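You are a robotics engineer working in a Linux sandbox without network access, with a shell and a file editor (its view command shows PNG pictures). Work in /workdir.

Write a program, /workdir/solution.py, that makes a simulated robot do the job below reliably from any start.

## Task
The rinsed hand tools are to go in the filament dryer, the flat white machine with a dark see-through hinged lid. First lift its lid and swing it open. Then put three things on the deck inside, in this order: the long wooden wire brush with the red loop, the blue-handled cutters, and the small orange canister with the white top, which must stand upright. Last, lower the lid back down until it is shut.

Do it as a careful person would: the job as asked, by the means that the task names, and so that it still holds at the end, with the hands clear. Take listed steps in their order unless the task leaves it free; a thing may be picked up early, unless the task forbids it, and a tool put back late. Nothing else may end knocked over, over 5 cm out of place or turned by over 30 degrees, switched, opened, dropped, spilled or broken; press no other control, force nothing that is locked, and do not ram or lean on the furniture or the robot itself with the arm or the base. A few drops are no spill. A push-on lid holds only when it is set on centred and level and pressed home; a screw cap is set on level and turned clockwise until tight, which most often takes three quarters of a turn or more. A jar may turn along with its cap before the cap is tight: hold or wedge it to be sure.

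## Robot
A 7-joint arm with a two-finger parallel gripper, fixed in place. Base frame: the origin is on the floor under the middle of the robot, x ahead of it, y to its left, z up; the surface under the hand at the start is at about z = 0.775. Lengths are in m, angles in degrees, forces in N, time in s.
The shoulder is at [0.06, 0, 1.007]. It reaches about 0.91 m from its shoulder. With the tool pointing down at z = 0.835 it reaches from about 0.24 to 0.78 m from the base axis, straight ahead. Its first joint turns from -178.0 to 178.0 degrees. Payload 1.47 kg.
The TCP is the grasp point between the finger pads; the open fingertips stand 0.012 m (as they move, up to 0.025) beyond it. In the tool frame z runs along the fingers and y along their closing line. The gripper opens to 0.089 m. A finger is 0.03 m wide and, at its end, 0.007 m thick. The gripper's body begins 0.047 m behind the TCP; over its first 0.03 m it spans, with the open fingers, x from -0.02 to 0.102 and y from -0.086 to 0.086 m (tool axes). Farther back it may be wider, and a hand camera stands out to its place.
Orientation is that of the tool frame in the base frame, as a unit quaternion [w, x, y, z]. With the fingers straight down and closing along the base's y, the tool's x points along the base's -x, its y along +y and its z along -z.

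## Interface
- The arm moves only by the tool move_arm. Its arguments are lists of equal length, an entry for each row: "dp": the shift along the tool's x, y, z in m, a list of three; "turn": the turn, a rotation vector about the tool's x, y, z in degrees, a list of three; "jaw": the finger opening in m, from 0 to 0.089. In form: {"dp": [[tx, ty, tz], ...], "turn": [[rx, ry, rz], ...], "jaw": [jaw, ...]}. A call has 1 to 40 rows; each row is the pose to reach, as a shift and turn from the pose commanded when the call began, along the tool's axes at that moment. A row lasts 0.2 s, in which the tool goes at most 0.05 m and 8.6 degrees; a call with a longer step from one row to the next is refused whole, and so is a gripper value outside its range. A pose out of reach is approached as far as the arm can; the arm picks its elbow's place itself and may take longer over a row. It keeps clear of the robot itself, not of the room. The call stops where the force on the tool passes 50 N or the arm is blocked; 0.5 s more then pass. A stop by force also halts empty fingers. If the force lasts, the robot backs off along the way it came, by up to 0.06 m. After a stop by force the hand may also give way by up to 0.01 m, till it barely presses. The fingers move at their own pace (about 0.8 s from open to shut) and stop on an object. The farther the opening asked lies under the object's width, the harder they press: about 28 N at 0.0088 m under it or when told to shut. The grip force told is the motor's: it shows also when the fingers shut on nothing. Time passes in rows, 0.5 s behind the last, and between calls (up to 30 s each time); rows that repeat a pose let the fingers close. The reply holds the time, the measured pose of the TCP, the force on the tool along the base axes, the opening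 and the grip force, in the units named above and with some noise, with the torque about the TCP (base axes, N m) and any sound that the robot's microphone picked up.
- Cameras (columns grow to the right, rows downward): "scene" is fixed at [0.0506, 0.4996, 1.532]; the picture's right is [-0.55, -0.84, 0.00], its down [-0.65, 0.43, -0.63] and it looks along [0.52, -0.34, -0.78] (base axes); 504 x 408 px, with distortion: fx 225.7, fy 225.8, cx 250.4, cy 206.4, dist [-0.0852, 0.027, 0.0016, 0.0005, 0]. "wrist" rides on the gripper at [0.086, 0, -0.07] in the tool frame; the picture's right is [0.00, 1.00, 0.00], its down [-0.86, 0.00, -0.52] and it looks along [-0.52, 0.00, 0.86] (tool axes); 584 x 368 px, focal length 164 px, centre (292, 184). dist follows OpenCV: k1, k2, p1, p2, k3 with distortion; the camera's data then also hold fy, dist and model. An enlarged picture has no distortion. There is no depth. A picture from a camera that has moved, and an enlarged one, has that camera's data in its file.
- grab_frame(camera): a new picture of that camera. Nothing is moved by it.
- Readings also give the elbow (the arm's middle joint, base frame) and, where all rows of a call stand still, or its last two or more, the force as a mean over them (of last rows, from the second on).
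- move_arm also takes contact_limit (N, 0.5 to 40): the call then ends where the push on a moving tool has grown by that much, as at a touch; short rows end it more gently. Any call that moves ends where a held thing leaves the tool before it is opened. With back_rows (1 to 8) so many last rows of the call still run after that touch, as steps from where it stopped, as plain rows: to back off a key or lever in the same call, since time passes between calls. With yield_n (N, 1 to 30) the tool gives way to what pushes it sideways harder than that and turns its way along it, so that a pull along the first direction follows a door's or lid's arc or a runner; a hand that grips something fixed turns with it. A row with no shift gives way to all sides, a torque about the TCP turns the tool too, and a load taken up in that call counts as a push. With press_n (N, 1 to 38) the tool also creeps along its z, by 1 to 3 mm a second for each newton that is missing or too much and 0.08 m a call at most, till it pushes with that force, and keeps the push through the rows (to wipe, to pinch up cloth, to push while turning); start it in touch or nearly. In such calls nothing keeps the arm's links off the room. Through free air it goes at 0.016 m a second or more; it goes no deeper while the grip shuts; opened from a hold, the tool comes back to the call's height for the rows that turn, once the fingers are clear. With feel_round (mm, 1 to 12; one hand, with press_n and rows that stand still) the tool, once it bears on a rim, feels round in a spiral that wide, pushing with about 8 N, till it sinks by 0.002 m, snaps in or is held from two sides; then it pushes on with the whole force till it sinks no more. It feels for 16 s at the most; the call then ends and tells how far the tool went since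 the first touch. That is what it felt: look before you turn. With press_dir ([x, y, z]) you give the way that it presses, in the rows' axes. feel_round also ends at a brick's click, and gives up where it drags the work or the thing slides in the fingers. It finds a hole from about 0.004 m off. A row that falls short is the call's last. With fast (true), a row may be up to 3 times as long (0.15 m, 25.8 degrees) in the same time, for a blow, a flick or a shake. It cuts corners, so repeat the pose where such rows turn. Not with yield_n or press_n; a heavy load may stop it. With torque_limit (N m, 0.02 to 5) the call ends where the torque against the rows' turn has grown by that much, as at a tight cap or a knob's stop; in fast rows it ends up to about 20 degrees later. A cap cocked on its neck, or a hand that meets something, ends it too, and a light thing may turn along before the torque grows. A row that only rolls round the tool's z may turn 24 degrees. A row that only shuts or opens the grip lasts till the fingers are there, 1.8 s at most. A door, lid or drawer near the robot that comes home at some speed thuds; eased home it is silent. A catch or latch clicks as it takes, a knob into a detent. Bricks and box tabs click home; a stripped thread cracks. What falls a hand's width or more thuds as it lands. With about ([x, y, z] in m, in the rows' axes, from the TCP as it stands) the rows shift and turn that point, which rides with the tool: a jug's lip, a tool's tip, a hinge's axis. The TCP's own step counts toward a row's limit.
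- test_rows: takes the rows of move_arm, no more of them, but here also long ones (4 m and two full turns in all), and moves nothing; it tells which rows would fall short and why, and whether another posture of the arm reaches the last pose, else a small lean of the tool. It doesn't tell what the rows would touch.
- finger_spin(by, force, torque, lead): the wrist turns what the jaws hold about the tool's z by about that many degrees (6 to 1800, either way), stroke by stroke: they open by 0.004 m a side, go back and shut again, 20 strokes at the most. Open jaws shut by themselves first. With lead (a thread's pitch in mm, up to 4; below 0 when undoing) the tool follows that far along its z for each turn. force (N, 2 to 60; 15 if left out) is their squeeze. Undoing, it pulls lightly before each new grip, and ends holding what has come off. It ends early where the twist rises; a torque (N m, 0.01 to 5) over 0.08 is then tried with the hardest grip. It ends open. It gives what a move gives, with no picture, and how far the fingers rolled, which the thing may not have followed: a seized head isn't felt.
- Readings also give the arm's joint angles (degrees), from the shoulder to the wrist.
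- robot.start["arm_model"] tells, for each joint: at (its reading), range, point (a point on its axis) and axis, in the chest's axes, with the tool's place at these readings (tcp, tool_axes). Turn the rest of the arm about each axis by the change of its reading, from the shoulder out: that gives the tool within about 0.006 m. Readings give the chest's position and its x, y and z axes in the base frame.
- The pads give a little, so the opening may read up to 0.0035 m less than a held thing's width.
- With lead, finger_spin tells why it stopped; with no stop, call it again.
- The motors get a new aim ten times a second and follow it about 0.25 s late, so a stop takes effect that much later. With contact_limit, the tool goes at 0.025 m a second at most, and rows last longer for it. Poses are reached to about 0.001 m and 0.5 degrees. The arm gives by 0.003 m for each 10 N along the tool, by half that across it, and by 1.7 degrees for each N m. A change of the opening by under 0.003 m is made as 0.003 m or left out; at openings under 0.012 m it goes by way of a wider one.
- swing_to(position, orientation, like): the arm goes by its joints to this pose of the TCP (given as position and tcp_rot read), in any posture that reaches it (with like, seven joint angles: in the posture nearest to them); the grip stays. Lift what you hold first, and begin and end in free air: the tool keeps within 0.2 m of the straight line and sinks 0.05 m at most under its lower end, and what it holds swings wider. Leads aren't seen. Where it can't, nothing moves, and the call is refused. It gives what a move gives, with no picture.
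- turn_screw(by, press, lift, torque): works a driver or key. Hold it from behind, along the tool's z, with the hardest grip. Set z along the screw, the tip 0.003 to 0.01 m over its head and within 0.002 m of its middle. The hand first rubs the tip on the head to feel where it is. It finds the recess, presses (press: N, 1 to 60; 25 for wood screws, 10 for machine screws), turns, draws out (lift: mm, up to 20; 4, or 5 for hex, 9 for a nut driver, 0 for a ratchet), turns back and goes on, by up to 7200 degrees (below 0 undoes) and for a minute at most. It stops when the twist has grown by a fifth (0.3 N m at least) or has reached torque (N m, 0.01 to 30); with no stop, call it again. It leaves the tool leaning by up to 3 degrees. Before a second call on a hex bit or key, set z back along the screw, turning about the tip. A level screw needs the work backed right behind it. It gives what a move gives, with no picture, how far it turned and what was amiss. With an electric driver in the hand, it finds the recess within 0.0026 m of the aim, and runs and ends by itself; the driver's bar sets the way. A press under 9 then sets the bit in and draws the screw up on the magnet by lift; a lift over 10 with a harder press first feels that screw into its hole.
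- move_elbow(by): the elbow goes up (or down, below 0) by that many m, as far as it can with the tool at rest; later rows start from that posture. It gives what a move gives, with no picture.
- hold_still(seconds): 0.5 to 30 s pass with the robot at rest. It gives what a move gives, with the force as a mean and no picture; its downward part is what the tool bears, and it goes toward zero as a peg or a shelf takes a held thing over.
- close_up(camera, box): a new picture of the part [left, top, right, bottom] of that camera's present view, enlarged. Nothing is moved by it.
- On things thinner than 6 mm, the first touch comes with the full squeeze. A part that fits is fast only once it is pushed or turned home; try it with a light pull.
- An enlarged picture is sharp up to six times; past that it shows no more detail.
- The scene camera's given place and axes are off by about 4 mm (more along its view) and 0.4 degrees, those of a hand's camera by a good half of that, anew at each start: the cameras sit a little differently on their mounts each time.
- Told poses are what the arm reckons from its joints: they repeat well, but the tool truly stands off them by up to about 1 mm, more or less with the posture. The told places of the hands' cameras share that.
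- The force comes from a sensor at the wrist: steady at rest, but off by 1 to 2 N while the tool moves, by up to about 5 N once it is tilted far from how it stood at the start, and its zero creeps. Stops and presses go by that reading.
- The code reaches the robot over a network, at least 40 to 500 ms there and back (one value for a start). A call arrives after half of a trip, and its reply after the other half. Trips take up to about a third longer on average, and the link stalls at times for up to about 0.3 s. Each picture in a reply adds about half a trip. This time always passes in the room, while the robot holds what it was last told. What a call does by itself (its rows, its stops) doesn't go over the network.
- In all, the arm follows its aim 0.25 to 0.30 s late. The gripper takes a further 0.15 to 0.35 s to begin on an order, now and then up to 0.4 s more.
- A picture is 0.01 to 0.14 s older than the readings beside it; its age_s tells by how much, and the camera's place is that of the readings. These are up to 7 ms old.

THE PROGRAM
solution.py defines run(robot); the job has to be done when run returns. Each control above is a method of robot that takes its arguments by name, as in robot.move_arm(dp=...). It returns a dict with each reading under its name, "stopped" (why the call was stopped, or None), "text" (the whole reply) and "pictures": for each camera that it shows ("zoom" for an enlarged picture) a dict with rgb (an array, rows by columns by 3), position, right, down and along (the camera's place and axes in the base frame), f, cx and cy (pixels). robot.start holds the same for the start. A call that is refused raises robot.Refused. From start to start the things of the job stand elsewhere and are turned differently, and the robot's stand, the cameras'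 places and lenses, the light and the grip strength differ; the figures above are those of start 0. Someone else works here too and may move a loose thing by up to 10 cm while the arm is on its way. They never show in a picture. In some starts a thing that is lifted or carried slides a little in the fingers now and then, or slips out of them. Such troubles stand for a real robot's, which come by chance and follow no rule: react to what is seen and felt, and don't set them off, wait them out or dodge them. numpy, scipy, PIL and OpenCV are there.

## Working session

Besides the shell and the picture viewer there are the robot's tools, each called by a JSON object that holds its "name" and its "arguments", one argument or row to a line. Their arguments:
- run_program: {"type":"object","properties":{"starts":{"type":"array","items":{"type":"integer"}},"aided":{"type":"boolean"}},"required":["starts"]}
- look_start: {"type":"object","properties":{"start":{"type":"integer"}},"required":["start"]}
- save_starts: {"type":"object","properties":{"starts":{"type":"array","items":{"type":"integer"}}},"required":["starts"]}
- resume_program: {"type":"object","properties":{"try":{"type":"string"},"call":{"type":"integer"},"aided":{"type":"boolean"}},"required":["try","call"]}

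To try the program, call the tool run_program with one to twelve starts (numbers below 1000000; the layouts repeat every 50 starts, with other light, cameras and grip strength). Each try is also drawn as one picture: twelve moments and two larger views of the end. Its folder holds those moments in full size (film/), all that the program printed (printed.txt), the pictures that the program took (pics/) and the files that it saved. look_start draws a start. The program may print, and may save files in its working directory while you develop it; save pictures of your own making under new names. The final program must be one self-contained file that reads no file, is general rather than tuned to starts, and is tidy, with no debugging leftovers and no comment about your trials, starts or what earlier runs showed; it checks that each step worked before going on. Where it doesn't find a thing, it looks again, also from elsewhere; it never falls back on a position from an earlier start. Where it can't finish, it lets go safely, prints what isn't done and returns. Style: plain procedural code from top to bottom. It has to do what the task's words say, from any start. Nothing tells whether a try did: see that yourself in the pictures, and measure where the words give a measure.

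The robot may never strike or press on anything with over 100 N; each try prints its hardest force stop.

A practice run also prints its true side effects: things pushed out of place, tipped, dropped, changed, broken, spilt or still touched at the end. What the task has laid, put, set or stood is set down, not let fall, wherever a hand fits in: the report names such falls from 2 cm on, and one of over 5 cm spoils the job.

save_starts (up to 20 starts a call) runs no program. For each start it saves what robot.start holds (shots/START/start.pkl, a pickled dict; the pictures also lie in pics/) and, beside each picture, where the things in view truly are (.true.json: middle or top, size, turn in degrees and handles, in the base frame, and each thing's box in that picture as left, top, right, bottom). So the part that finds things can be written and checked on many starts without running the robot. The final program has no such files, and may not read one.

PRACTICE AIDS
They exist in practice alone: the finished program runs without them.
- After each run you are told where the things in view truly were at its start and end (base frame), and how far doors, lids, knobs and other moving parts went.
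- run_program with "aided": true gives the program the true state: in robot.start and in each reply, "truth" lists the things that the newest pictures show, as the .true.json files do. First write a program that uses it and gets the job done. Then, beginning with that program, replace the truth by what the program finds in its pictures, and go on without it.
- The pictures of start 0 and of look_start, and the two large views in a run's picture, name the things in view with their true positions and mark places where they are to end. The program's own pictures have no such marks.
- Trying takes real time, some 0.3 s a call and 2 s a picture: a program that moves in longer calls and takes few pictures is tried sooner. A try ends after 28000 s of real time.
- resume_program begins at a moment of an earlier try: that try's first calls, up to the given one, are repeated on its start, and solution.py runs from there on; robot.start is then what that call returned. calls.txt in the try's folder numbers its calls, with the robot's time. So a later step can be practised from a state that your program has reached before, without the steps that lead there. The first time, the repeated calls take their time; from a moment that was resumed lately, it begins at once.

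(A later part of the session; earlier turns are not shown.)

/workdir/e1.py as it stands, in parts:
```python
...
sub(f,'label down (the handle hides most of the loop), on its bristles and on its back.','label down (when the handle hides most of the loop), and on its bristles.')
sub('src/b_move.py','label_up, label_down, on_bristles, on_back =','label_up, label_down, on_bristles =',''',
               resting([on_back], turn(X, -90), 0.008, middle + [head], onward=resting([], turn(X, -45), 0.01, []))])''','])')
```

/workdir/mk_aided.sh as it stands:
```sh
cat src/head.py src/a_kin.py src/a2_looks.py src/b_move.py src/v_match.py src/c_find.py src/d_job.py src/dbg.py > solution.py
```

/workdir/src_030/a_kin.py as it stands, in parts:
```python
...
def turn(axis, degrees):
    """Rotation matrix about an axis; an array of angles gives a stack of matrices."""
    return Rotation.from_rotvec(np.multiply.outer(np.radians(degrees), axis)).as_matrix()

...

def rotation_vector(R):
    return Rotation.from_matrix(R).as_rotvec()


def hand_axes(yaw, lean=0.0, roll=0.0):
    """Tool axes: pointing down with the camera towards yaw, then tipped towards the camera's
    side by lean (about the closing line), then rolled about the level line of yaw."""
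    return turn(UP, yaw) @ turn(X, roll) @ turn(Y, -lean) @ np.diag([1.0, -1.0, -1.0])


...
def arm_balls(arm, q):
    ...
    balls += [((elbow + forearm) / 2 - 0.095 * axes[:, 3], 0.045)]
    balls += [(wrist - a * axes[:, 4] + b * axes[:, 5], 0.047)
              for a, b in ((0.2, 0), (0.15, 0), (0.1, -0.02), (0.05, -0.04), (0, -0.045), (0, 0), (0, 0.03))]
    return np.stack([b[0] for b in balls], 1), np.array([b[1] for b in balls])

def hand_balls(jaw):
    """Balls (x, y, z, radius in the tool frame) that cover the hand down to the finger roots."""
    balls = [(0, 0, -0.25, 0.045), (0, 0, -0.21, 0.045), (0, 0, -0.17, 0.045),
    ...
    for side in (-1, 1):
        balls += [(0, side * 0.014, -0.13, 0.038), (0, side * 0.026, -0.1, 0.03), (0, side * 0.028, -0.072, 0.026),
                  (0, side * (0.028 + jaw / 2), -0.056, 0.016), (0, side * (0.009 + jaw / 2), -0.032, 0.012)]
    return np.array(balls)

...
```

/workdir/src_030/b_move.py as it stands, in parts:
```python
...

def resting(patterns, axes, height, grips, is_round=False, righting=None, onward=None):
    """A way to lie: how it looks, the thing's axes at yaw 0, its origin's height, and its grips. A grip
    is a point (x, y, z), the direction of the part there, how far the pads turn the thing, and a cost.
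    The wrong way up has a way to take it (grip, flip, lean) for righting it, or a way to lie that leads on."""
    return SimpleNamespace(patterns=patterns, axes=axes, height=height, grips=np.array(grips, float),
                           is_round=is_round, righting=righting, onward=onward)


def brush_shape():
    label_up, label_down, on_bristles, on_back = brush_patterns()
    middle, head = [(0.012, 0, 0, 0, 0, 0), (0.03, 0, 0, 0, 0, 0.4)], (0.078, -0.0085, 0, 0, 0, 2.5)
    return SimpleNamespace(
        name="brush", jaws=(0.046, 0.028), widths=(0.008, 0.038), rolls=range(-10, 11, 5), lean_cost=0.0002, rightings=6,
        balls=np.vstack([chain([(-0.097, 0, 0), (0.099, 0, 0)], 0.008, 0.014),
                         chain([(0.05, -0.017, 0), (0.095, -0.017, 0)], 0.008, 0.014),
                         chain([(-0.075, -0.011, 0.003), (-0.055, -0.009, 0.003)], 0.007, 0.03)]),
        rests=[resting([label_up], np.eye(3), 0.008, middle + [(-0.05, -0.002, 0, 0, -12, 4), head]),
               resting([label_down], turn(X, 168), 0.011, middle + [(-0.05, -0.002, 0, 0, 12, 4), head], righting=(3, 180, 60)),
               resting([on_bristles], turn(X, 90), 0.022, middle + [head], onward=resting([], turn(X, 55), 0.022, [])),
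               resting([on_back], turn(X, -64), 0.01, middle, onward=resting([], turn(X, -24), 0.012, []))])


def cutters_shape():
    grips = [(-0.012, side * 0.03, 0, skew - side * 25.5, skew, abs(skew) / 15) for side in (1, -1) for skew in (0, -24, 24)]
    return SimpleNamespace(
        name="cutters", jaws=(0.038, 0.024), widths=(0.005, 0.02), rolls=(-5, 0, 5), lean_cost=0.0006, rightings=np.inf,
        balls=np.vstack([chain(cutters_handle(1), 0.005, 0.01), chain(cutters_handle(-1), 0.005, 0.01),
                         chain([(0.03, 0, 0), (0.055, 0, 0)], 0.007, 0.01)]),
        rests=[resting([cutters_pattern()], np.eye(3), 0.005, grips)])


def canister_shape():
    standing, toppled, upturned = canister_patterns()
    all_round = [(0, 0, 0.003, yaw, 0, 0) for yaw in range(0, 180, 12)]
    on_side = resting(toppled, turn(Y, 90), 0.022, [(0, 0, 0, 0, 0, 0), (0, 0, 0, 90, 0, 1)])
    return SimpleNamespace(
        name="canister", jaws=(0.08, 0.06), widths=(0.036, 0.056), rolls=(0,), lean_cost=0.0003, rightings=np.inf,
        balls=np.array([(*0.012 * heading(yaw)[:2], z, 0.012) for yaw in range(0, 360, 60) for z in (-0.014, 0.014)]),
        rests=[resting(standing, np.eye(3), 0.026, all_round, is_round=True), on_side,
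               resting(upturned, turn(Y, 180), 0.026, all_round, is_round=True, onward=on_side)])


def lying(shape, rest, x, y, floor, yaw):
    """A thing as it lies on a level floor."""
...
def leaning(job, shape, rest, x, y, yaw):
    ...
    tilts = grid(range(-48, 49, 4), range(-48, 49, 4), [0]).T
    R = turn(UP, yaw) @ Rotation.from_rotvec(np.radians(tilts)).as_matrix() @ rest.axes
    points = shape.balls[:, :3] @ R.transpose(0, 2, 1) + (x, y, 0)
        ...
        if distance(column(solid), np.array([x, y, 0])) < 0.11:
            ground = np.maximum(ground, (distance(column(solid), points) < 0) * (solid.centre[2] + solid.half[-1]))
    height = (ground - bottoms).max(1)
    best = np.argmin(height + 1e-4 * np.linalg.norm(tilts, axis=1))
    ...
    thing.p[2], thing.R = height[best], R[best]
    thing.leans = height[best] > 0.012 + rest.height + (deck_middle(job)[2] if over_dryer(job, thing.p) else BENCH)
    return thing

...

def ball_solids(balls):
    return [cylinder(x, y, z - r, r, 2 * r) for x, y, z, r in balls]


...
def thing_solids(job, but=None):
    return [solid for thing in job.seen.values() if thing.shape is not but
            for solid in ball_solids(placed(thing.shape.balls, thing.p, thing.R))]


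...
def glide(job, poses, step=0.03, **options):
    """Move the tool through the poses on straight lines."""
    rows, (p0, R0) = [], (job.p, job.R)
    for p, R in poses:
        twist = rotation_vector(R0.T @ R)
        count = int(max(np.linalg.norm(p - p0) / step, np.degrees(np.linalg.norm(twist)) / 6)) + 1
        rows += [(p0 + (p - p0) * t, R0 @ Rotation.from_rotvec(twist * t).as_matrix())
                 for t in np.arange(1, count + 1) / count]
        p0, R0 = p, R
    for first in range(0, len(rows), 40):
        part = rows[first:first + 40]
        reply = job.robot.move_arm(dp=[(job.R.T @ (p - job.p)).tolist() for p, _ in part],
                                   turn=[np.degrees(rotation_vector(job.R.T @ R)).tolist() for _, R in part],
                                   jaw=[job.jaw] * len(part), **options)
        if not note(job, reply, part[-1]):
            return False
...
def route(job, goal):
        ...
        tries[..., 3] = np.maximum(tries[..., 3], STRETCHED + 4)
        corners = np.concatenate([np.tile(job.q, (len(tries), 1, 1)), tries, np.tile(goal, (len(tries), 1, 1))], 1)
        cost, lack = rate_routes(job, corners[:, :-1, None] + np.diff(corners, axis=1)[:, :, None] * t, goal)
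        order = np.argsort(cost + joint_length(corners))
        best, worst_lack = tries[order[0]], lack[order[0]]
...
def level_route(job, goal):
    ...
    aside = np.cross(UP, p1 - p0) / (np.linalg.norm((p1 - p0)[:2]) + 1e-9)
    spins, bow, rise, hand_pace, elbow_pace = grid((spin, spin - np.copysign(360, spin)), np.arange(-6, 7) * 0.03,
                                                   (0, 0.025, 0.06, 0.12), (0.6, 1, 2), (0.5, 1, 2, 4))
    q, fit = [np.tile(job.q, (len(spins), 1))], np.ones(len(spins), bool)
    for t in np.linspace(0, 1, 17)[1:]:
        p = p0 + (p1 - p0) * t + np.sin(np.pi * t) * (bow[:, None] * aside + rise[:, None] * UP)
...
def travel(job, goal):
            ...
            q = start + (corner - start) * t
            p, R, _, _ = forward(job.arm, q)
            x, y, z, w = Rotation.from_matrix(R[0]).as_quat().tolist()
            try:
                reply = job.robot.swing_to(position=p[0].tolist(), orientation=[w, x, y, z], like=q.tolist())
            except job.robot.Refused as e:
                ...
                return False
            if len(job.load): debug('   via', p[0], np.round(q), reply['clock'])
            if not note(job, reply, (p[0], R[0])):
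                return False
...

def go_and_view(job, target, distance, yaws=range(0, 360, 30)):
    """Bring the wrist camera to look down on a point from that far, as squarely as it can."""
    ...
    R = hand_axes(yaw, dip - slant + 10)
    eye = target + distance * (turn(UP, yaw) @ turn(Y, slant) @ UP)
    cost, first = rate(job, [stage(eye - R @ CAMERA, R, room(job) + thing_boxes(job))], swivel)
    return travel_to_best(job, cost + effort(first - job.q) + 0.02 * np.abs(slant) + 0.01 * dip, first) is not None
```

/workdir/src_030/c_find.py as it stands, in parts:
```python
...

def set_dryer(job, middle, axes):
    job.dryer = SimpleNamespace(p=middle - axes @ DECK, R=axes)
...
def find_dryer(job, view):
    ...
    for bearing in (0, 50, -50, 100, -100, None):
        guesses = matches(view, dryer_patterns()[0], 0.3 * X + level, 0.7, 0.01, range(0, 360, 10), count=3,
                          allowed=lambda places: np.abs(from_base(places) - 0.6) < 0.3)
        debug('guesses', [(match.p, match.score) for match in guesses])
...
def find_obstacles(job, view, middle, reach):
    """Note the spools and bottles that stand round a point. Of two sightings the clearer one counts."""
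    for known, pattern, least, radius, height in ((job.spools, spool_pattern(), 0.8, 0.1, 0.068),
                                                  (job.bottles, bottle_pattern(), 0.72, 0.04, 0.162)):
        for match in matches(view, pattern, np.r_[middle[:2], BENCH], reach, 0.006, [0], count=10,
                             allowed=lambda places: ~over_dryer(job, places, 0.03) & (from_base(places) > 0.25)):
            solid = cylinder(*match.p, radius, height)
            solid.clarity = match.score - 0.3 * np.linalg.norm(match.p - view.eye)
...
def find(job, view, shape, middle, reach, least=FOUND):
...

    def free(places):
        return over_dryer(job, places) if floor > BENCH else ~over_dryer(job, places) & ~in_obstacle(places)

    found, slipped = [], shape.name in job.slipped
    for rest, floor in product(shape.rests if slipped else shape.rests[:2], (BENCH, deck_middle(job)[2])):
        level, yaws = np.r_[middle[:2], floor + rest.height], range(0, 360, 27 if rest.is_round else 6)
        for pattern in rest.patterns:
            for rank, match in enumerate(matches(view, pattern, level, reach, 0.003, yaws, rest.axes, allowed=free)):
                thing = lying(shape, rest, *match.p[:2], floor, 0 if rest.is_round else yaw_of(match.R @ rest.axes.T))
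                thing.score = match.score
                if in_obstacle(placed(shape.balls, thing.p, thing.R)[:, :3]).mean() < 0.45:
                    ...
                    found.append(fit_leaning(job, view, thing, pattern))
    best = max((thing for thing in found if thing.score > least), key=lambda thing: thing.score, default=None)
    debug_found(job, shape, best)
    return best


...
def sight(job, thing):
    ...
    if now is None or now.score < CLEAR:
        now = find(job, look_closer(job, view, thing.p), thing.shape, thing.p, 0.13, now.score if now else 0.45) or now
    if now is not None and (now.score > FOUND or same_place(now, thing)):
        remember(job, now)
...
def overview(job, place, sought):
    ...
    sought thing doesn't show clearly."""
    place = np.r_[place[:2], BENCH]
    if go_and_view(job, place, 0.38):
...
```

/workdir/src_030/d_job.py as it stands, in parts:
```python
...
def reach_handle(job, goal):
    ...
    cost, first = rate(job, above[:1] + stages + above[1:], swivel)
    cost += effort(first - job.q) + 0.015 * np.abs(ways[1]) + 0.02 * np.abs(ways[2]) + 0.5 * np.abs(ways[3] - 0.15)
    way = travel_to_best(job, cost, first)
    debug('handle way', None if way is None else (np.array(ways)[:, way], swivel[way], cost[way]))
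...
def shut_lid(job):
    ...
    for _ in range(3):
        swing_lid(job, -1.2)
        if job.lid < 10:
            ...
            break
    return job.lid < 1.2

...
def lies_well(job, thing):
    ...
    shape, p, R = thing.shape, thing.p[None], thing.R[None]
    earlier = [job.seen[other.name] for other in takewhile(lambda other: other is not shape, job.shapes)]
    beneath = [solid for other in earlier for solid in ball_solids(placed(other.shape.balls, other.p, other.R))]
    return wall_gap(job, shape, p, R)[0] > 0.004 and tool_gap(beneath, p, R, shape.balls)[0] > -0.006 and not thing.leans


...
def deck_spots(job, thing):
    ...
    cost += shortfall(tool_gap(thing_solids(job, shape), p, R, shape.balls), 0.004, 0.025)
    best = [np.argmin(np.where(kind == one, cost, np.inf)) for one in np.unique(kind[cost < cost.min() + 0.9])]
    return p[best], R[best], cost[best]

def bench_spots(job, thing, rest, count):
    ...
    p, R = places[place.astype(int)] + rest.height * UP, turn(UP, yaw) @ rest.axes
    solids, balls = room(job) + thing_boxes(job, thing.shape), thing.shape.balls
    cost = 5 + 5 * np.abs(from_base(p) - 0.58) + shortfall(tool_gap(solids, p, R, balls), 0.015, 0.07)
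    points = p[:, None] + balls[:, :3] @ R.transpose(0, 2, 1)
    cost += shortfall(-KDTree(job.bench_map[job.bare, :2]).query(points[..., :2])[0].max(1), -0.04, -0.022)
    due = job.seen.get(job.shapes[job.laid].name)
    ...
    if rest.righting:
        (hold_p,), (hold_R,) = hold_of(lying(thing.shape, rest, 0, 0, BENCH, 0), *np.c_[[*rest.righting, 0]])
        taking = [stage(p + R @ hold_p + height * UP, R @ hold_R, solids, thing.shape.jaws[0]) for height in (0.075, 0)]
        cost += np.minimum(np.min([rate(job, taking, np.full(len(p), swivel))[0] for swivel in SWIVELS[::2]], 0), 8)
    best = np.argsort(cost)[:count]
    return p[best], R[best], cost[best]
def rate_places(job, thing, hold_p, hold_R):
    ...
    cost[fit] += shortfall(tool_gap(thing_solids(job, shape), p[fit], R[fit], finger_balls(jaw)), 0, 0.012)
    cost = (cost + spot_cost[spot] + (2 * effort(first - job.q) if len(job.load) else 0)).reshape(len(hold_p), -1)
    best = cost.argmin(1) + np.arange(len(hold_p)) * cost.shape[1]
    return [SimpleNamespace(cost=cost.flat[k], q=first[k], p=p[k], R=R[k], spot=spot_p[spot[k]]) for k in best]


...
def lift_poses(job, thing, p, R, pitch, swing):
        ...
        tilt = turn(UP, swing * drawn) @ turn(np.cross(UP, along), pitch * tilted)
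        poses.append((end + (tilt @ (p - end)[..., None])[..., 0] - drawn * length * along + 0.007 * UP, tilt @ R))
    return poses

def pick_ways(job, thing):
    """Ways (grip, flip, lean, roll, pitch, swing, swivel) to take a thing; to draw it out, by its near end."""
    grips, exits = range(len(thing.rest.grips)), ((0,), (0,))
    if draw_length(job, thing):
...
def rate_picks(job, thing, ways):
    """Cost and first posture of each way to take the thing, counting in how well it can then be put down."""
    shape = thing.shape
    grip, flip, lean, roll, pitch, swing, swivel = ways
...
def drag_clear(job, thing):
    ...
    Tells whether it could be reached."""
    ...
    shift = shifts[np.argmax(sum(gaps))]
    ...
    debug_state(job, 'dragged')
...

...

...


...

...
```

```bash
cd /workdir && cp final.py /tmp/final_old.py && cat > src/a2_looks.py <<'E'


# ---------------------------------------------------------------- what the things look like
# A pattern lists colours, each with a weight (below 0 where the colour must not show) and its
# points in the thing's own frame.

def chain(points, radius, spacing):
    """Balls along a polyline."""
    points = np.array(points, float)
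    along = np.r_[0, np.cumsum(np.linalg.norm(np.diff(points, axis=0), axis=1))]
    steps = np.linspace(0, along[-1], int(along[-1] / spacing) + 2)
    return np.column_stack([np.interp(steps, along, points[:, k]) for k in range(3)] + [0 * steps + radius])


def line(points, z, spacing):
    return chain([(x, y, z) for x, y in points], 0, spacing)[:, :3]


def rings(radii, z, count, x=0.0, y=0.0):
    angles = np.arange(count) * 2 * np.pi / count
    return np.array([(x + r * np.cos(a), y + r * np.sin(a), z) for r in radii for a in angles])


def patch(xs, ys, z):
    return np.array(list(product(xs, ys, [z])), float)


def square(half, z):
    """Points along the four sides of a square, short of its corners."""
    return np.vstack(patch([half], np.linspace(-0.095, 0.095, 7), z) @ turn(UP, [0, 90, 180, 270]))


def dryer_patterns():
    """The dryer with its lid shut and with its lid open, about the middle of the deck's top."""
    across, bar = np.linspace(-0.09, 0.09, 5), np.linspace(-0.04, 0.04, 7)
    grooves = np.linspace(0.059, 0.096, 4)
    panel = [("green", 0.1, rings([0.003], -0.008, 5, 0.153, 0.098)),
             ("red", 0.1, patch((0.164, 0.168, 0.172), [-0.094], -0.008))]
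    lid = [("dark", 0.25, patch(across, across, 0.077)), ("dark", 0.25, square(0.12, 0.077)),
           ("dark", -0.25, square(0.126, 0.077)), ("wood", 0.15, square(0.15, 0.077)),
           ("dark", 0.15, patch((0.152, 0.158), bar, 0.057)), ("dark", -0.15, patch([0.164], bar, 0.057))]
    deck = [("pale", 0.3, square(0.119, 0)), ("pale", -0.2, square(0.127, 0)),
            ("dark", 0.3, rings(grooves, 0, 12)), ("pale", 0.2, rings(grooves + 0.006, 0, 12))]
    return panel + lid, panel + deck


def spool_pattern():
    return [("dark", 0.5, rings([0.008, 0.021], 0.066, 10)), ("dark", -0.3, rings([0.032], 0.066, 16)),
            ("wood", 0.5, rings([0.034, 0.083, 0.093], 0.066, 16))]


def bottle_pattern():
    outline = (0.033, 0.015), (0.034, 0.06), (0.033, 0.1), (0.013, 0.155)
    body = np.vstack([rings([radius], z, 10) for radius, z in outline])
    return [("pale", 1, body), ("pale", -0.6, rings([0.055], 0, 20))]


def brush_patterns():
    """The brush label up, label down (the handle then hides most of the loop), on its bristles and
    on its back. Its x runs from the tail to the head."""
    outer = line([(-0.091, -0.011), (-0.086, -0.017), (-0.072, -0.019), (-0.056, -0.0156),
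                  (-0.047, -0.01)], 0.007, 0.005)
    inner = line([(-0.034, 0.002), (-0.048, 0), (-0.08, -0.0015), (-0.089, -0.004)], 0.008, 0.007)
    around = line([(-0.04, 0.012), (-0.098, 0.008), (-0.098, -0.024), (-0.06, -0.027), (-0.008, -0.004),
                   (-0.008, 0.022), (-0.03, 0.024)], 0.007, 0.012)
    loop, handle = np.vstack([outer, inner]), line([(-0.097, -0.001), (0.01, 0.001), (0.1, -0.002)], 0, 0.012)
    head = np.linspace(0.054, 0.096, 5)
    bristles, back = patch(head, (-0.013, -0.021), 0), handle + 0.008 * Y
    label_up = [
        ("red", 0.2, rings([0.004], 0.009, 6, -0.022, 0.011)), ("red", 0.35, loop), ("red", -0.6, around),
        ("yellow", 0.2, patch((-0.002, 0.012), (-0.002, 0.001, 0.004), 0.006)),
        ("yellow", -0.3, patch((-0.01, 0.005, 0.02), (-0.01, 0.012), 0.006)),
        ("brass", 0.1, bristles), ("wood", 0.15, line([(0.02, 0.001), (0.1, -0.002)], 0.006, 0.012))]
    label_down = [
        ("red", 0.15, rings([0.002], 0.009, 6, -0.022, 0.014)), ("red", 0.25, outer), ("red", -0.6, around),
        ("brass", 0.3, bristles), ("brass", -0.3, patch((0.035, 0.075, 0.112), (-0.034, 0.002), 0)),
        ("tan", 0.35, handle - 0.006 * UP), ("tan", -0.1, handle + 0.014 * Y)]
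    on_bristles = [
        ("red", 0.22, rings([0.002], 0.011, 6, -0.022, 0.011)), ("red", 0.28, loop + 0.002 * UP),
        ("red", -0.6, loop + 0.011 * UP), ("red", -0.6, back - 0.002 * UP),
        ("red", -0.4, patch((-0.008, 0), [0.011], 0.011)), ("yellow", -1, back[8:11]),
        ("tan", 0.4, back), ("tan", -0.15, np.vstack([back + 0.012 * UP, back - 0.012 * UP])),
        ("brass", -0.5, patch(head, [0], -0.02)), ("brass", -0.5, patch(head, [0], 0.02))]
    raised_loop = np.vstack([
        line([(-0.093, 0.001), (-0.092, -0.006), (-0.08, -0.009), (-0.065, -0.005), (-0.05, 0.004)],
             0.017, 0.005),
        line([(-0.085, 0.0065), (-0.06, 0.0085), (-0.036, 0.01)], 0.009, 0.007)])
    as_lying = [
        ("red", 0.18, rings([0.003], 0.005, 6, -0.022, 0.014)), ("red", 0.33, raised_loop),
        ("red", -0.6, around + 0.007 * Y), ("yellow", 0.15, patch((-0.003, 0.003, 0.008), [0.007], 0.003)),
        ("yellow", -0.4, patch((-0.003, 0.003, 0.008), (-0.002, -0.006), 0.01)),
        ("brass", 0.2, patch(np.linspace(0.054, 0.092, 5), (-0.003, -0.007), 0.018)),
        ("wood", 0.14, line([(-0.04, -0.003), (0.04, -0.002)], 0.008, 0.012))]
    on_back = [(colour, weight, points @ turn(X, -64)) for colour, weight, points in as_lying]
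    return label_up, label_down, on_bristles, on_back


def cutters_handle(side):
    curve = (0.019, 0.013), (0, 0.023), (-0.02, 0.0325), (-0.04, 0.0405), (-0.057, 0.046)
    return [(x, side * y, 0) for x, y in curve]


def cutters_pattern():
    handles = np.vstack([chain(cutters_handle(side), 0, 0.009)[:, :3] + 0.003 * UP for side in (1, -1)])
    return [("blue", 0.8, np.vstack([handles - 0.003 * Y, handles + 0.003 * Y])),
            ("blue", -0.6, np.vstack([handles - 0.0095 * Y, handles + 0.0095 * Y])),
            ("dark", 0.2, patch((0.025, 0.029, 0.042, 0.047), (-0.005, 0.005), 0.002))]


def canister_arcs(*heights):
    return np.array([-0.0215 * heading(angle) + z * UP for z in heights for angle in range(-50, 51, 20)])


def canister_patterns():
    """The canister told by its cap (two patterns), by its side (two) and by its base."""
    cap, holes = rings([0.005, 0.0185], 0.026, 12), rings([0.0122], 0.026, 16)
    by_outline = [("white", 0.68, cap), ("white", -1.05, rings([0.027], 0.026, 24)),
                  ("speck", 0.32, holes[::2]), ("speck", -0.7, cap)]
    by_holes = [("white", 0.35, cap), ("speck", 0.65, holes[::2]), ("speck", -0.5, holes[1::2]),
                ("speck", -0.7, cap)]
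    body, bands = canister_arcs(-0.013, -0.004, 0.005), canister_arcs(-0.022, 0.013)
    banded = [("band", -0.6, body), ("white", 0.25, canister_arcs(0.0215)), ("white", -0.2, bands)]
    plain_side = [("band", 0.62, bands), ("dark", -0.4, body), ("orange", 0.15, body), ("wood", 0.08, body)]
    label_side = [("band", 0.82, bands), ("pale", 0.1, body), ("white", -0.2, canister_arcs(-0.034, 0.034))]
    base = rings([0.005, 0.012, 0.0175], -0.026, 12)
    by_base = [("amber", 0.57, base), ("amber", -0.8, rings([0.027], -0.026, 24)), ("speck", -1.2, base),
               ("speck", 0.4, rings([0.0225], -0.026, 24)), ("white", 0.35, rings([0.0215], 0.0215, 24))]
    return [by_outline, by_holes], [banded + plain_side, banded + label_side], [by_base]
E
python3 - <<'E'
from ed import *
sub('src/head.py','''Lengths are in m and angles in degrees. A pose is a point p and a matrix R whose columns are axes.
''','''The wrist camera finds everything by fitting colour patterns of the known shapes to its pictures.
Each reach is chosen among many grips and elbow postures by its clearance in a model of the arm and
the room. The lid is swung by its handle along the hinge's arc. The things are set down by touch and
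then looked at, and one that has slipped or been moved is sought and taken again.

Lengths are in m and angles in degrees. A pose is a point p and a matrix R whose columns are axes.
A ball is a row x, y, z, radius. The record "job" (see begin) holds all that is known so far.
''','''STRETCHED = 27.0                    # elbow angle at which the arm is as good as straight
''','''STRETCHED = 27.0                        # elbow angle at which the arm is as good as straight
''','BENCH = 0.775                       #','BENCH = 0.775                           #',
'POLE = (-0.1, 0.165)                #','POLE = (-0.1, 0.165)                    #',
'DECK = np.array([0.13, 0, 0.003])  #','DECK = np.array([0.13, 0, 0.003])       #',
'INSIDE = 0.117                      #','INSIDE = 0.117                          #',
'LID_SUNK = 76.0                     #','LID_SUNK = 76.0                         #',
'LID_LEANING = 83.0                  #','LID_LEANING = 83.0                      #',
'FOUND = 0.6                         #','FOUND = 0.6                             #',
'CLEAR = 0.7                         #','CLEAR = 0.7                             #',
'UNKNOWN = 0.25                      #','UNKNOWN = 0.25                          #')
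sub('src/a_kin.py','''    balls += [(wrist - a * axes[:, 4] + b * axes[:, 5], 0.047)
              for a, b in ((0.2, 0), (0.15, 0), (0.1, -0.02), (0.05, -0.04), (0, -0.045), (0, 0), (0, 0.03))]
''','''    balls += [(wrist - a * axes[:, 4] + b * axes[:, 5], 0.047) for a, b in
              ((0.2, 0), (0.15, 0), (0.1, -0.02), (0.05, -0.04), (0, -0.045), (0, 0), (0, 0.03))]
''','''        balls += [(0, side * 0.014, -0.13, 0.038), (0, side * 0.026, -0.1, 0.03), (0, side * 0.028, -0.072, 0.026),
                  (0, side * (0.028 + jaw / 2), -0.056, 0.016), (0, side * (0.009 + jaw / 2), -0.032, 0.012)]
''','''        balls += [(0, side * y, z, radius) for y, z, radius in
                  ((0.014, -0.13, 0.038), (0.026, -0.1, 0.03), (0.028, -0.072, 0.026),
                   (0.028 + jaw / 2, -0.056, 0.016), (0.009 + jaw / 2, -0.032, 0.012))]
''','"""Balls (x, y, z, radius in the tool frame) that cover','"""Balls in the tool frame that cover',
'''def rotation_vector(R):
    return Rotation.from_matrix(R).as_rotvec()
''','''def rotation_vector(R):
    """The turn that R makes, as its axis times its angle in radians."""
    return Rotation.from_matrix(R).as_rotvec()


def turn_by(vector):
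    """Rotation matrix of an axis times an angle; rows of vectors give a stack of matrices."""
    return Rotation.from_rotvec(vector, degrees=True).as_matrix()
''','Rotation.from_rotvec(np.multiply.outer(np.radians(degrees), axis)).as_matrix()','turn_by(np.multiply.outer(degrees, axis))')
cut('src/b_move.py','def resting(','def lying(','''def resting(patterns, axes, height, grips, is_round=False, righting=None, onward=None):
    """A way for a thing to lie: how it looks, its axes at yaw 0, its origin's height, and its grips.
    A grip is a point (x, y, z), the direction of the part there, how far the pads turn the thing, and
    a cost. A wrong way up has a way to take it (grip, flip, lean) for righting it, or an onward way
    to set it down that brings it nearer to the right one."""
    return SimpleNamespace(patterns=patterns, axes=axes, height=height, grips=np.array(grips, float),
                           is_round=is_round, righting=righting, onward=onward)


def shape_of(name, balls, rests, jaws, widths, rolls, lean_cost, rightings=np.inf):
    """A kind of thing: the balls that cover it and its ways to lie (the right one first), the openings
    with which to come down on it, the least and most width of a good grip, how the hand may be tilted
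    on it, and how many tries it gets at being put the right way up."""
    return SimpleNamespace(name=name, balls=balls, rests=rests, jaws=jaws, widths=widths, rolls=rolls,
                           lean_cost=lean_cost, rightings=rightings)


def brush_shape():
    label_up, label_down, on_bristles, on_back = brush_patterns()
    middle, head = [(0.012, 0, 0, 0, 0, 0), (0.03, 0, 0, 0, 0, 0.4)], (0.078, -0.0085, 0, 0, 0, 2.5)
    balls = np.vstack([chain([(-0.097, 0, 0), (0.099, 0, 0)], 0.008, 0.014),
                       chain([(0.05, -0.017, 0), (0.095, -0.017, 0)], 0.008, 0.014),
                       chain([(-0.075, -0.011, 0.003), (-0.055, -0.009, 0.003)], 0.007, 0.03)])
    rests = [resting([label_up], np.eye(3), 0.008, middle + [(-0.05, -0.002, 0, 0, -12, 4), head]),
             resting([label_down], turn(X, 168), 0.011, middle + [(-0.05, -0.002, 0, 0, 12, 4), head],
                     righting=(3, 180, 60)),
             resting([on_bristles], turn(X, 90), 0.022, middle + [head],
                     onward=resting([], turn(X, 55), 0.022, [])),
             resting([on_back], turn(X, -64), 0.01, middle, onward=resting([], turn(X, -24), 0.012, []))]
    return shape_of("brush", balls, rests, jaws=(0.046, 0.028), widths=(0.008, 0.038),
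                    rolls=range(-10, 11, 5), lean_cost=0.0002, rightings=6)


def cutters_shape():
    balls = np.vstack([chain(cutters_handle(1), 0.005, 0.01), chain(cutters_handle(-1), 0.005, 0.01),
                       chain([(0.03, 0, 0), (0.055, 0, 0)], 0.007, 0.01)])
    grips = [(-0.012, side * 0.03, 0, skew - side * 25.5, skew, abs(skew) / 15)
             for side in (1, -1) for skew in (0, -24, 24)]
    return shape_of("cutters", balls, [resting([cutters_pattern()], np.eye(3), 0.005, grips)],
                    jaws=(0.038, 0.024), widths=(0.005, 0.02), rolls=(-5, 0, 5), lean_cost=0.0006)


def canister_shape():
    cap, side, base = canister_patterns()
    balls = np.array([(*point, 0.012) for z in (-0.014, 0.014) for point in rings([0.012], z, 6)])
    all_round = [(0, 0, 0.003, yaw, 0, 0) for yaw in range(0, 180, 12)]
    toppled = resting(side, turn(Y, 90), 0.022, [(0, 0, 0, 0, 0, 0), (0, 0, 0, 90, 0, 1)])
    rests = [resting(cap, np.eye(3), 0.026, all_round, is_round=True), toppled,
             resting(base + side, turn(Y, 180), 0.026, all_round, is_round=True, onward=toppled)]
    return shape_of("canister", balls, rests, jaws=(0.08, 0.06), widths=(0.036, 0.056), rolls=(0,),
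                    lean_cost=0.0003)


''')
sub('src/b_move.py','Rotation.from_rotvec(np.radians(tilts)).as_matrix()','turn_by(tilts)',
'''            ground = np.maximum(ground, (distance(column(solid), points) < 0) * (solid.centre[2] + solid.half[-1]))
''','''            top = solid.centre[2] + solid.half[-1]
            ground = np.maximum(ground, top * (distance(column(solid), points) < 0))
''','''    thing.leans = height[best] > 0.012 + rest.height + (deck_middle(job)[2] if over_dryer(job, thing.p) else BENCH)
''','''    floor = deck_middle(job)[2] if over_dryer(job, thing.p) else BENCH
    thing.leans = height[best] > floor + rest.height + 0.012
''','''        twist = rotation_vector(R0.T @ R)
        count = int(max(np.linalg.norm(p - p0) / step, np.degrees(np.linalg.norm(twist)) / 6)) + 1
        rows += [(p0 + (p - p0) * t, R0 @ Rotation.from_rotvec(twist * t).as_matrix())
                 for t in np.arange(1, count + 1) / count]
''','''        twist = np.degrees(rotation_vector(R0.T @ R))
        count = int(max(np.linalg.norm(p - p0) / step, np.linalg.norm(twist) / 6)) + 1
        rows += [(p0 + (p - p0) * t, R0 @ turn_by(twist * t)) for t in np.arange(1, count + 1) / count]
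''','''        reply = job.robot.move_arm(dp=[(job.R.T @ (p - job.p)).tolist() for p, _ in part],
                                   turn=[np.degrees(rotation_vector(job.R.T @ R)).tolist() for _, R in part],
                                   jaw=[job.jaw] * len(part), **options)
''','''        shifts = [(job.R.T @ (p - job.p)).tolist() for p, _ in part]
        turns = [np.degrees(rotation_vector(job.R.T @ R)).tolist() for _, R in part]
        reply = job.robot.move_arm(dp=shifts, turn=turns, jaw=[job.jaw] * len(part), **options)
''','"""Move the tool through the poses on straight lines."""','"""Move the tool through the poses on straight lines. Tells whether it got to the end."""',
'''        corners = np.concatenate([np.tile(job.q, (len(tries), 1, 1)), tries, np.tile(goal, (len(tries), 1, 1))], 1)
        cost, lack = rate_routes(job, corners[:, :-1, None] + np.diff(corners, axis=1)[:, :, None] * t, goal)
''','''        corners = np.array([(job.q, *between, goal) for between in tries])
        paths = corners[:, :-1, None] + np.diff(corners, axis=1)[:, :, None] * t
        cost, lack = rate_routes(job, paths, goal)
''','''    spins, bow, rise, hand_pace, elbow_pace = grid((spin, spin - np.copysign(360, spin)), np.arange(-6, 7) * 0.03,
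                                                   (0, 0.025, 0.06, 0.12), (0.6, 1, 2), (0.5, 1, 2, 4))
''','''    spins, bow, rise, hand_pace, elbow_pace = grid(
        (spin, spin - np.copysign(360, spin)), np.arange(-6, 7) * 0.03, (0, 0.025, 0.06, 0.12),
        (0.6, 1, 2), (0.5, 1, 2, 4))
''','''            p, R, _, _ = forward(job.arm, q)
            x, y, z, w = Rotation.from_matrix(R[0]).as_quat().tolist()
''','''            (p,), (R,), _, _ = forward(job.arm, q)
            x, y, z, w = Rotation.from_matrix(R).as_quat().tolist()
''','position=p[0].tolist()','position=p.tolist()',"debug('   via', p[0],","debug('   via', p,",'note(job, reply, (p[0], R[0]))','note(job, reply, (p, R))',
'''    return travel_to_best(job, cost + effort(first - job.q) + 0.02 * np.abs(slant) + 0.01 * dip, first) is not None
''','''    cost += effort(first - job.q) + 0.02 * np.abs(slant) + 0.01 * dip
    return travel_to_best(job, cost, first) is not None
''','def go_and_view(job, target, distance, yaws','def go_and_view(job, target, far, yaws','eye = target + distance * (','eye = target + far * (')
sub('src/v_match.py','''    maps = {name: ramp(np.abs(wrap(hue - middle)), 1.6 * width, width) * ramp(vivid, least - 0.12, least)
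            * ramp(light, darkest - 0.12, darkest) for name, (middle, width, least, darkest) in HUES.items()}
''','''    maps = {}
    for name, (middle, width, least, darkest) in HUES.items():
        maps[name] = (ramp(np.abs(wrap(hue - middle)), 1.6 * width, width)
                      * ramp(vivid, least - 0.12, least) * ramp(light, darkest - 0.12, darkest))
''','''    maps["amber"] = ramp(vivid - 0.015 * np.abs(hue - 20), 0.32, 0.4) * ramp(hue, 15, 22) * ramp(light, 0.5, 0.7)
''','''    maps["amber"] = (ramp(vivid - 0.015 * np.abs(hue - 20), 0.32, 0.4) * ramp(hue, 15, 22)
                     * ramp(light, 0.5, 0.7))
''','''    maps["band"] = np.maximum(maps["speck"], maps["dark"]) * ramp(np.abs(hue - 112), 74, 64) * ramp(vivid, 0.12, 0.22)
''','''    greenish = ramp(np.abs(hue - 112), 74, 64) * ramp(vivid, 0.12, 0.22)
    maps["band"] = greenish * np.maximum(maps["speck"], maps["dark"])
''','''    parts = [[(x, y, z) for x, z in ((0.026, -0.047), (-0.05, -0.04), (0.06, -0.072)) for y in (-0.09, 0.09)]]
    parts += [[(x, side * (jaw / 2 + out), z) for x in (-0.016, 0.016)
               for out, z in ((0, finger_tip(jaw)), (0.009, finger_tip(jaw)), (-0.002, -0.05), (0.045, -0.05))]
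              for side in (-1, 1)]
''','''    body = (0.026, -0.047), (-0.05, -0.04), (0.06, -0.072)
    finger = (0, finger_tip(jaw)), (0.009, finger_tip(jaw)), (-0.002, -0.05), (0.045, -0.05)
    parts = [[(x, y, z) for x, z in body for y in (-0.09, 0.09)]]
    parts += [[(x, side * (jaw / 2 + out), z) for x in (-0.016, 0.016) for out, z in finger]
              for side in (-1, 1)]
''','p + moves[:, :3], Rotation.from_rotvec(np.radians(moves[:, 3:])).as_matrix() @ R)','p + moves[:, :3], turn_by(moves[:, 3:]) @ R)',
'Rotation.from_rotvec(np.radians(middle * spread)[3:]).as_matrix() @ R','turn_by((middle * spread)[3:]) @ R',
'''1 at best. A pattern lists colours, each with a weight
    (below 0 where the colour must not show) and its points in the thing's frame."""''','''about 1 at best."""''')
sub('src/c_find.py','''    for known, pattern, least, radius, height in ((job.spools''','''    def free(places):
        return ~over_dryer(job, places, 0.03) & (from_base(places) > 0.25)

    for known, pattern, least, radius, height in ((job.spools''',
'''        for match in matches(view, pattern, np.r_[middle[:2], BENCH], reach, 0.006, [0], count=10,
                             allowed=lambda places: ~over_dryer(job, places, 0.03) & (from_base(places) > 0.25)):
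''','''        for match in matches(view, pattern, at_height(middle, BENCH), reach, 0.006, [0], free, count=10):
''','''0.3 * X + level, 0.7, 0.01, range(0, 360, 10), count=3,
                          allowed=lambda places: np.abs(from_base(places) - 0.6) < 0.3)''','''0.3 * X + level, 0.7, 0.01, range(0, 360, 10),
                          allowed=lambda places: np.abs(from_base(places) - 0.6) < 0.3, count=3)''',
'''def set_dryer(''','''def at_height(place, z):
    return np.r_[place[:2], z]


def set_dryer(''','place = np.r_[place[:2], BENCH]','place = at_height(place, BENCH)',
'''        level, yaws = np.r_[middle[:2], floor + rest.height], range(0, 360, 27 if rest.is_round else 6)
        for pattern in rest.patterns:
            for rank, match in enumerate(matches(view, pattern, level, reach, 0.003, yaws, rest.axes, allowed=free)):
                thing = lying(shape, rest, *match.p[:2], floor, 0 if rest.is_round else yaw_of(match.R @ rest.axes.T))
''','''        level, yaws = at_height(middle, floor + rest.height), range(0, 360, 27 if rest.is_round else 6)
        for pattern in rest.patterns:
            for rank, match in enumerate(matches(view, pattern, level, reach, 0.003, yaws, free, rest.axes)):
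                yaw = 0 if rest.is_round else yaw_of(match.R @ rest.axes.T)
                thing = lying(shape, rest, *match.p[:2], floor, yaw)
''','''    best = max((thing for thing in found if thing.score > least), key=lambda thing: thing.score, default=None)
    debug_found(job, shape, best)
    return best
''','''    found = [thing for thing in found if thing.score > least]
    debug_found(job, shape, max(found, key=lambda thing: thing.score, default=None))
    return max(found, key=lambda thing: thing.score, default=None)
''','''        now = find(job, look_closer(job, view, thing.p), thing.shape, thing.p, 0.13, now.score if now else 0.45) or now
''','''        closer = look_closer(job, view, thing.p)
        now = find(job, closer, thing.shape, thing.p, 0.13, now.score if now else 0.45) or now
''')
sub('src/v_match.py','yaws, axes=np.eye(3), count=4, allowed=None)','yaws, allowed=None, axes=np.eye(3), count=4)')
sub('src/d_job.py','''    cost += effort(first - job.q) + 0.015 * np.abs(ways[1]) + 0.02 * np.abs(ways[2]) + 0.5 * np.abs(ways[3] - 0.15)
''','''    _, lean, pitch, follow = ways
    cost += effort(first - job.q) + 0.015 * np.abs(lean) + 0.02 * np.abs(pitch) + 0.5 * np.abs(follow - 0.15)
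''','''    earlier = [job.seen[other.name] for other in takewhile(lambda other: other is not shape, job.shapes)]
    beneath = [solid for other in earlier for solid in ball_solids(placed(other.shape.balls, other.p, other.R))]
    return wall_gap(job, shape, p, R)[0] > 0.004 and tool_gap(beneath, p, R, shape.balls)[0] > -0.006 and not thing.leans
''','''    earlier = takewhile(lambda other: other is not shape, job.shapes)
    beneath = [solid for other in earlier for solid in ball_solids(job.seen[other.name])]
    lies_flat = not thing.leans and tool_gap(beneath, p, R, shape.balls)[0] > -0.006
    return lies_flat and wall_gap(job, shape, p, R)[0] > 0.004
''','''    best = [np.argmin(np.where(kind == one, cost, np.inf)) for one in np.unique(kind[cost < cost.min() + 0.9])]
''','''    good_kinds = np.unique(kind[cost < cost.min() + 0.9])
    best = [np.argmin(np.where(kind == one, cost, np.inf)) for one in good_kinds]
''','''        (hold_p,), (hold_R,) = hold_of(lying(thing.shape, rest, 0, 0, BENCH, 0), *np.c_[[*rest.righting, 0]])
        taking = [stage(p + R @ hold_p + height * UP, R @ hold_R, solids, thing.shape.jaws[0]) for height in (0.075, 0)]
        cost += np.minimum(np.min([rate(job, taking, np.full(len(p), swivel))[0] for swivel in SWIVELS[::2]], 0), 8)
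''','''        laid = lying(thing.shape, rest, 0, 0, BENCH, 0)
        (hold_p,), (hold_R,) = hold_of(laid, *np.c_[[*rest.righting, 0]])
        taking = [stage(p + R @ hold_p + height * UP, R @ hold_R, solids, laid.jaw) for height in (0.075, 0)]
        costs = [rate(job, taking, np.full(len(p), swivel))[0] for swivel in SWIVELS[::2]]
        cost += np.minimum(np.min(costs, 0), 8)
''','''    cost = (cost + spot_cost[spot] + (2 * effort(first - job.q) if len(job.load) else 0)).reshape(len(hold_p), -1)
    best = cost.argmin(1) + np.arange(len(hold_p)) * cost.shape[1]
    return [SimpleNamespace(cost=cost.flat[k], q=first[k], p=p[k], R=R[k], spot=spot_p[spot[k]]) for k in best]
''','''    cost += spot_cost[spot] + (2 * effort(first - job.q) if len(job.load) else 0)
    best = [ways[cost[ways].argmin()] for ways in np.split(np.arange(len(cost)), len(hold_p))]
    return [SimpleNamespace(cost=cost[k], q=first[k], p=p[k], spot=spot_p[spot[k]]) for k in best]
''','''        poses.append((end + (tilt @ (p - end)[..., None])[..., 0] - drawn * length * along + 0.007 * UP, tilt @ R))
''','''        tilted_p = end + (tilt @ (p - end)[..., None])[..., 0]
        poses.append((tilted_p - drawn * length * along + 0.007 * UP, tilt @ R))
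''','''    """Ways (grip, flip, lean, roll, pitch, swing, swivel) to take a thing; to draw it out, by its near end."""
''','''    """Ways (grip, flip, lean, roll, pitch, swing, swivel) to take a thing. One that has to be drawn
    out is taken by its near end."""
''','''    """Cost and first posture of each way to take the thing, counting in how well it can then be put down."""
''','''    """Cost and first posture of each way to take the thing, counting in how it can then be put down."""
''','''    solids, shifts = room(job) + thing_boxes(job, thing.shape), turn(UP, range(0, 360, 15)) @ (0.045 * X)
    gaps = [tool_gap(solids, thing.p + share * shifts, thing.R[None], thing.shape.balls) for share in (0.3, 1)]
''','''    solids, balls = room(job) + thing_boxes(job, thing.shape), thing.shape.balls
    shifts = turn(UP, range(0, 360, 15)) @ (0.045 * X)
    gaps = [tool_gap(solids, thing.p + share * shifts, thing.R[None], balls) for share in (0.3, 1)]
''','''    glide(job, [(job.p + shift, job.R)], step=0.004, press_n=4, press_dir=(-job.R[2]).tolist(), contact_limit=15)
''','''    down = (-job.R[2]).tolist()
    glide(job, [(job.p + shift, job.R)], step=0.004, press_n=4, press_dir=down, contact_limit=15)
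''','''    for slant, lean, height in zip((50, 50, 40, 30, 20, 10, 0), (-70, -70, -55, -40, -25, -10, 5), (0.04, 0, 0, 0, 0, 0, 0)):
        R = spot_R[spot] @ hand_axes(0, lean)
''','''    for slant, height in ((50, 0.04), (50, 0), (40, 0), (30, 0), (20, 0), (10, 0), (0, 0)):
        R = spot_R[spot] @ hand_axes(0, 5 - 1.5 * slant)
''','''    def cost_without(*others):
        cleared = copy(job)
        cleared.seen = {name: kept for name, kept in job.seen.items() if all(kept is not other for other in others)}
''','''    def cost_without(*others):
        cleared, gone = copy(job), [other.shape.name for other in others]
        cleared.seen = {name: kept for name, kept in job.seen.items() if name not in gone}
''','''    left = [f"{shape.name} not laid" for shape in job.shapes[job.laid:]] + ["lid not shut"] * int(job.lid > 1.2)
''','''    left = [f"{shape.name} not laid" for shape in job.shapes[job.laid:]]
    left += ["lid not shut"] if job.lid > LID_SHUT else []
''','return job.lid < 1.2','return job.lid < LID_SHUT','swing_lid(job, -1.2)','swing_lid(job, -LID_SHUT)',
'np.r_[job.p[:2], height - 0.015]','at_height(job.p, height - 0.015)','np.r_[job.p[:2], BENCH]','at_height(job.p, BENCH)')
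sub('src/head.py','LID_OPEN = 88.0\n','LID_SHUT = 1.2                          # how closely the lid\'s angle is known from the hand\'s place\nLID_OPEN = 88.0\n')
sub('src/b_move.py','''def ball_solids(balls):
    return [cylinder(x, y, z - r, r, 2 * r) for x, y, z, r in balls]
''','''def ball_solids(thing):
    return [cylinder(x, y, z - r, r, 2 * r) for x, y, z, r in placed(thing.shape.balls, thing.p, thing.R)]
''','''    return [solid for thing in job.seen.values() if thing.shape is not but
            for solid in ball_solids(placed(thing.shape.balls, thing.p, thing.R))]
''','''    return [solid for thing in job.seen.values() if thing.shape is not but for solid in ball_solids(thing)]
''')
cut('src/d_job.py','    job = SimpleNamespace(robot=robot','    note(job, robot.start)','''    job = SimpleNamespace(
        robot=robot, arm=load_arm(robot.start),
        camera_offset=np.zeros(3),      # of the wrist camera from its told place, in its own axes
        jaw=JAW_OPEN,                   # the opening asked
        load=np.zeros((0, 4)),          # balls of the held thing in the tool frame
        stand=[cylinder(*POLE, 0, 0.03, 2), cylinder(x, y, z - 0.04, 0.05, 0.4)], spools=[], bottles=[],
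        dryer=None, lid=0.0, sunk=0.0,  # the dryer's frame, its lid's angle and how far that may have sunk
        bench_map=bench_map, bare=np.zeros(len(bench_map), bool),
        home=None,                      # the part of the bench where the things were found
        shapes=(brush_shape(), cutters_shape(), canister_shape()),
        seen={}, last_seen={},          # by name: how each thing lies now, and where to seek it first
        slipped=set(),                  # names of the things that have slipped from the hand
        failed=[],                      # ways to take a thing that were tried since the last good grip
        clearings=4,                    # how often a thing may still be moved out of another's way
        laid=0)                         # how many things lie on the deck in their order
''')
sub('src/d_job.py','''def begin(robot):''','''# ---------------------------------------------------------------- the job

def begin(robot):''')
E
python3 mk_final.py; wc final.py; awk 'length>110{print FNR": "length": "$0}' final.py; python3 - <<'E'
import numpy as np
A={};B={};exec(open('/tmp/final_old.py').read(),A);exec(open('/workdir/final.py').read(),B)
def sig(p):
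    d={}
    for c,w,P in p:
        for x in P: k=(c,*np.round(x+1e-9,6));d[k]=d.get(k,0)+w/len(P)
    return {k:round(v,6) for k,v in d.items()}
for f in('brush_shape','cutters_shape','canister_shape'):
    a,b=A[f](),B[f]()
    print(f,[[sig(p)==sig(q) for p,q in zip(r.patterns,s.patterns,strict=True)]+[np.allclose(r.axes,s.axes),np.allclose(r.grips,s.grips),r.height==s.height] for r,s in zip(a.rests,b.rests)],sorted(map(tuple,a.balls.round(6)))==sorted(map(tuple,b.balls.round(6))),[getattr(a,k)==getattr(b,k) for k in('jaws','widths','rolls','lean_cost','rightings')])
print([sig(p)==sig(q) for p,q in zip([*A['dryer_patterns'](),A['bottle_pattern']()],[*B['dryer_patterns'](),B['bottle_pattern']()])],np.allclose(A['hand_balls'](.05),B['hand_balls'](.05)))
E
```

```text
 1570  9916 75973 final.py
brush_shape [[True, True, True, True], [True, True, True, True], [True, True, True, True], [True, True, True, True]] True [True, True, True, True, True]
cutters_shape [[True, True, True, True]] True [True, True, True, True, True]
canister_shape [[True, True, True, True, True], [True, True, True, True, True], [True, True, True, True, True, True]] True [True, True, True, True, True]
[True, True, True] True
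```

```bash
cd /workdir && ls && python3 mk_final.py && wc -l final.py && cat mk_aided.sh mk_exp.sh lg.sh
```

```text
c0.txt
c1.txt
c6.py
can_m.py
carry.py
dat.py
e1.py
ed.py
fake.py
final.py
fk.sh
flip.py
fp.py
hs.py
lay.py
lg.sh
lib.py
mk_aided.sh
mk_exp.sh
mk_final.py
mont.py
p2.py
p3.py
p4.py
p5.py
pics
plan.py
rb.py
refind.py
runs
sh.py
shm.py
shots
solution.py
src
src_018
src_020
src_028
src_030
start0
t1.py
t2.py
t3.py
t4.py
t5.py
t6.py
t7.py
t8.py
t9.py
tab.py
tt.py
tv.py
v
v1.py
vt.py
x1.py
x2.py
x3.py
x4.py
x5.py
x6.py
1570 final.py
cat src/head.py src/a_kin.py src/a2_looks.py src/b_move.py src/v_match.py src/c_find.py src/d_job.py src/dbg.py > solution.py
sh mk_aided.sh; cat $1 >> solution.py
# one line for each event worth a look
for d in runs/$1*; do echo "== $d $(tail -1 $d/printed.txt | cut -c1-60)"; grep -E "^stunt|^drag|touched|dragged|^turn over|turned|^pick|failed|not carried|no way|refused|lowered|placed|gripped|drawn|ERR [0-9][0-9]+mm|search|lid -?[0-9]\.[0-9] give" $d/log.txt | python3 -c "
import sys,re
o=[]
for l in sys.stdin:
    if l.startswith('pick'): m=re.match(r'pick (\w+) \[(.*?)\].* (\S+)$',l); o.append('| '+m[1][:3]+' '+','.join(x.rstrip('.') for x in m[2].split())+f' c{float(m[3]):.1f}')
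    elif 'handle gripped' in l: o.append('| H')
    elif 'drawn' in l: o.append('drawn'+re.search(r' w 0\.0(\d*)|$',l)[0][6:8]+(' STOP' if 'stopped' in l else ''))
    elif 'gripped' in l: o.append('w'+re.search(r' w 0\.0(\d\d?)',l+'0')[1] if re.search(r' w 0\.0\d',l) else 'w0')
    elif 'failed' in l or 'not carried' in l: o.append(('FAILED' if 'failed' in l else 'NOTCARRIED')+re.search(r'#\d+',l)[0]+' z'+re.search(r', ([\d.]+)\] F',l)[1]+(' left' if 'left the' in l else ' force' if 'force' in l else ''))
    elif 'lowered' in l: o.append('low%d'%round(1000*float(re.search(r'lowered (\S+)',l)[1]))+(' LEFT' if 'left the' in l else ''))
    elif 'placed' in l: m=re.findall(r'-?\d\.\d*',l); o.append('off%d wall%d'%(1000*(float(m[0])**2+float(m[1])**2)**.5,1000*float(m[3])) if len(m)>3 else 'UNSEEN')
    elif 'ERR' in l: o.append('('+l.split()[0][:3]+' '+l.split()[1]+' tilt'+l.split('tilt')[1].strip()+')')
    elif 'give' in l: o.append('lid'+l.split('lid ')[1].split()[0])
    else: o.append(l.strip()[:40])
print(' '.join(o))"; done
```

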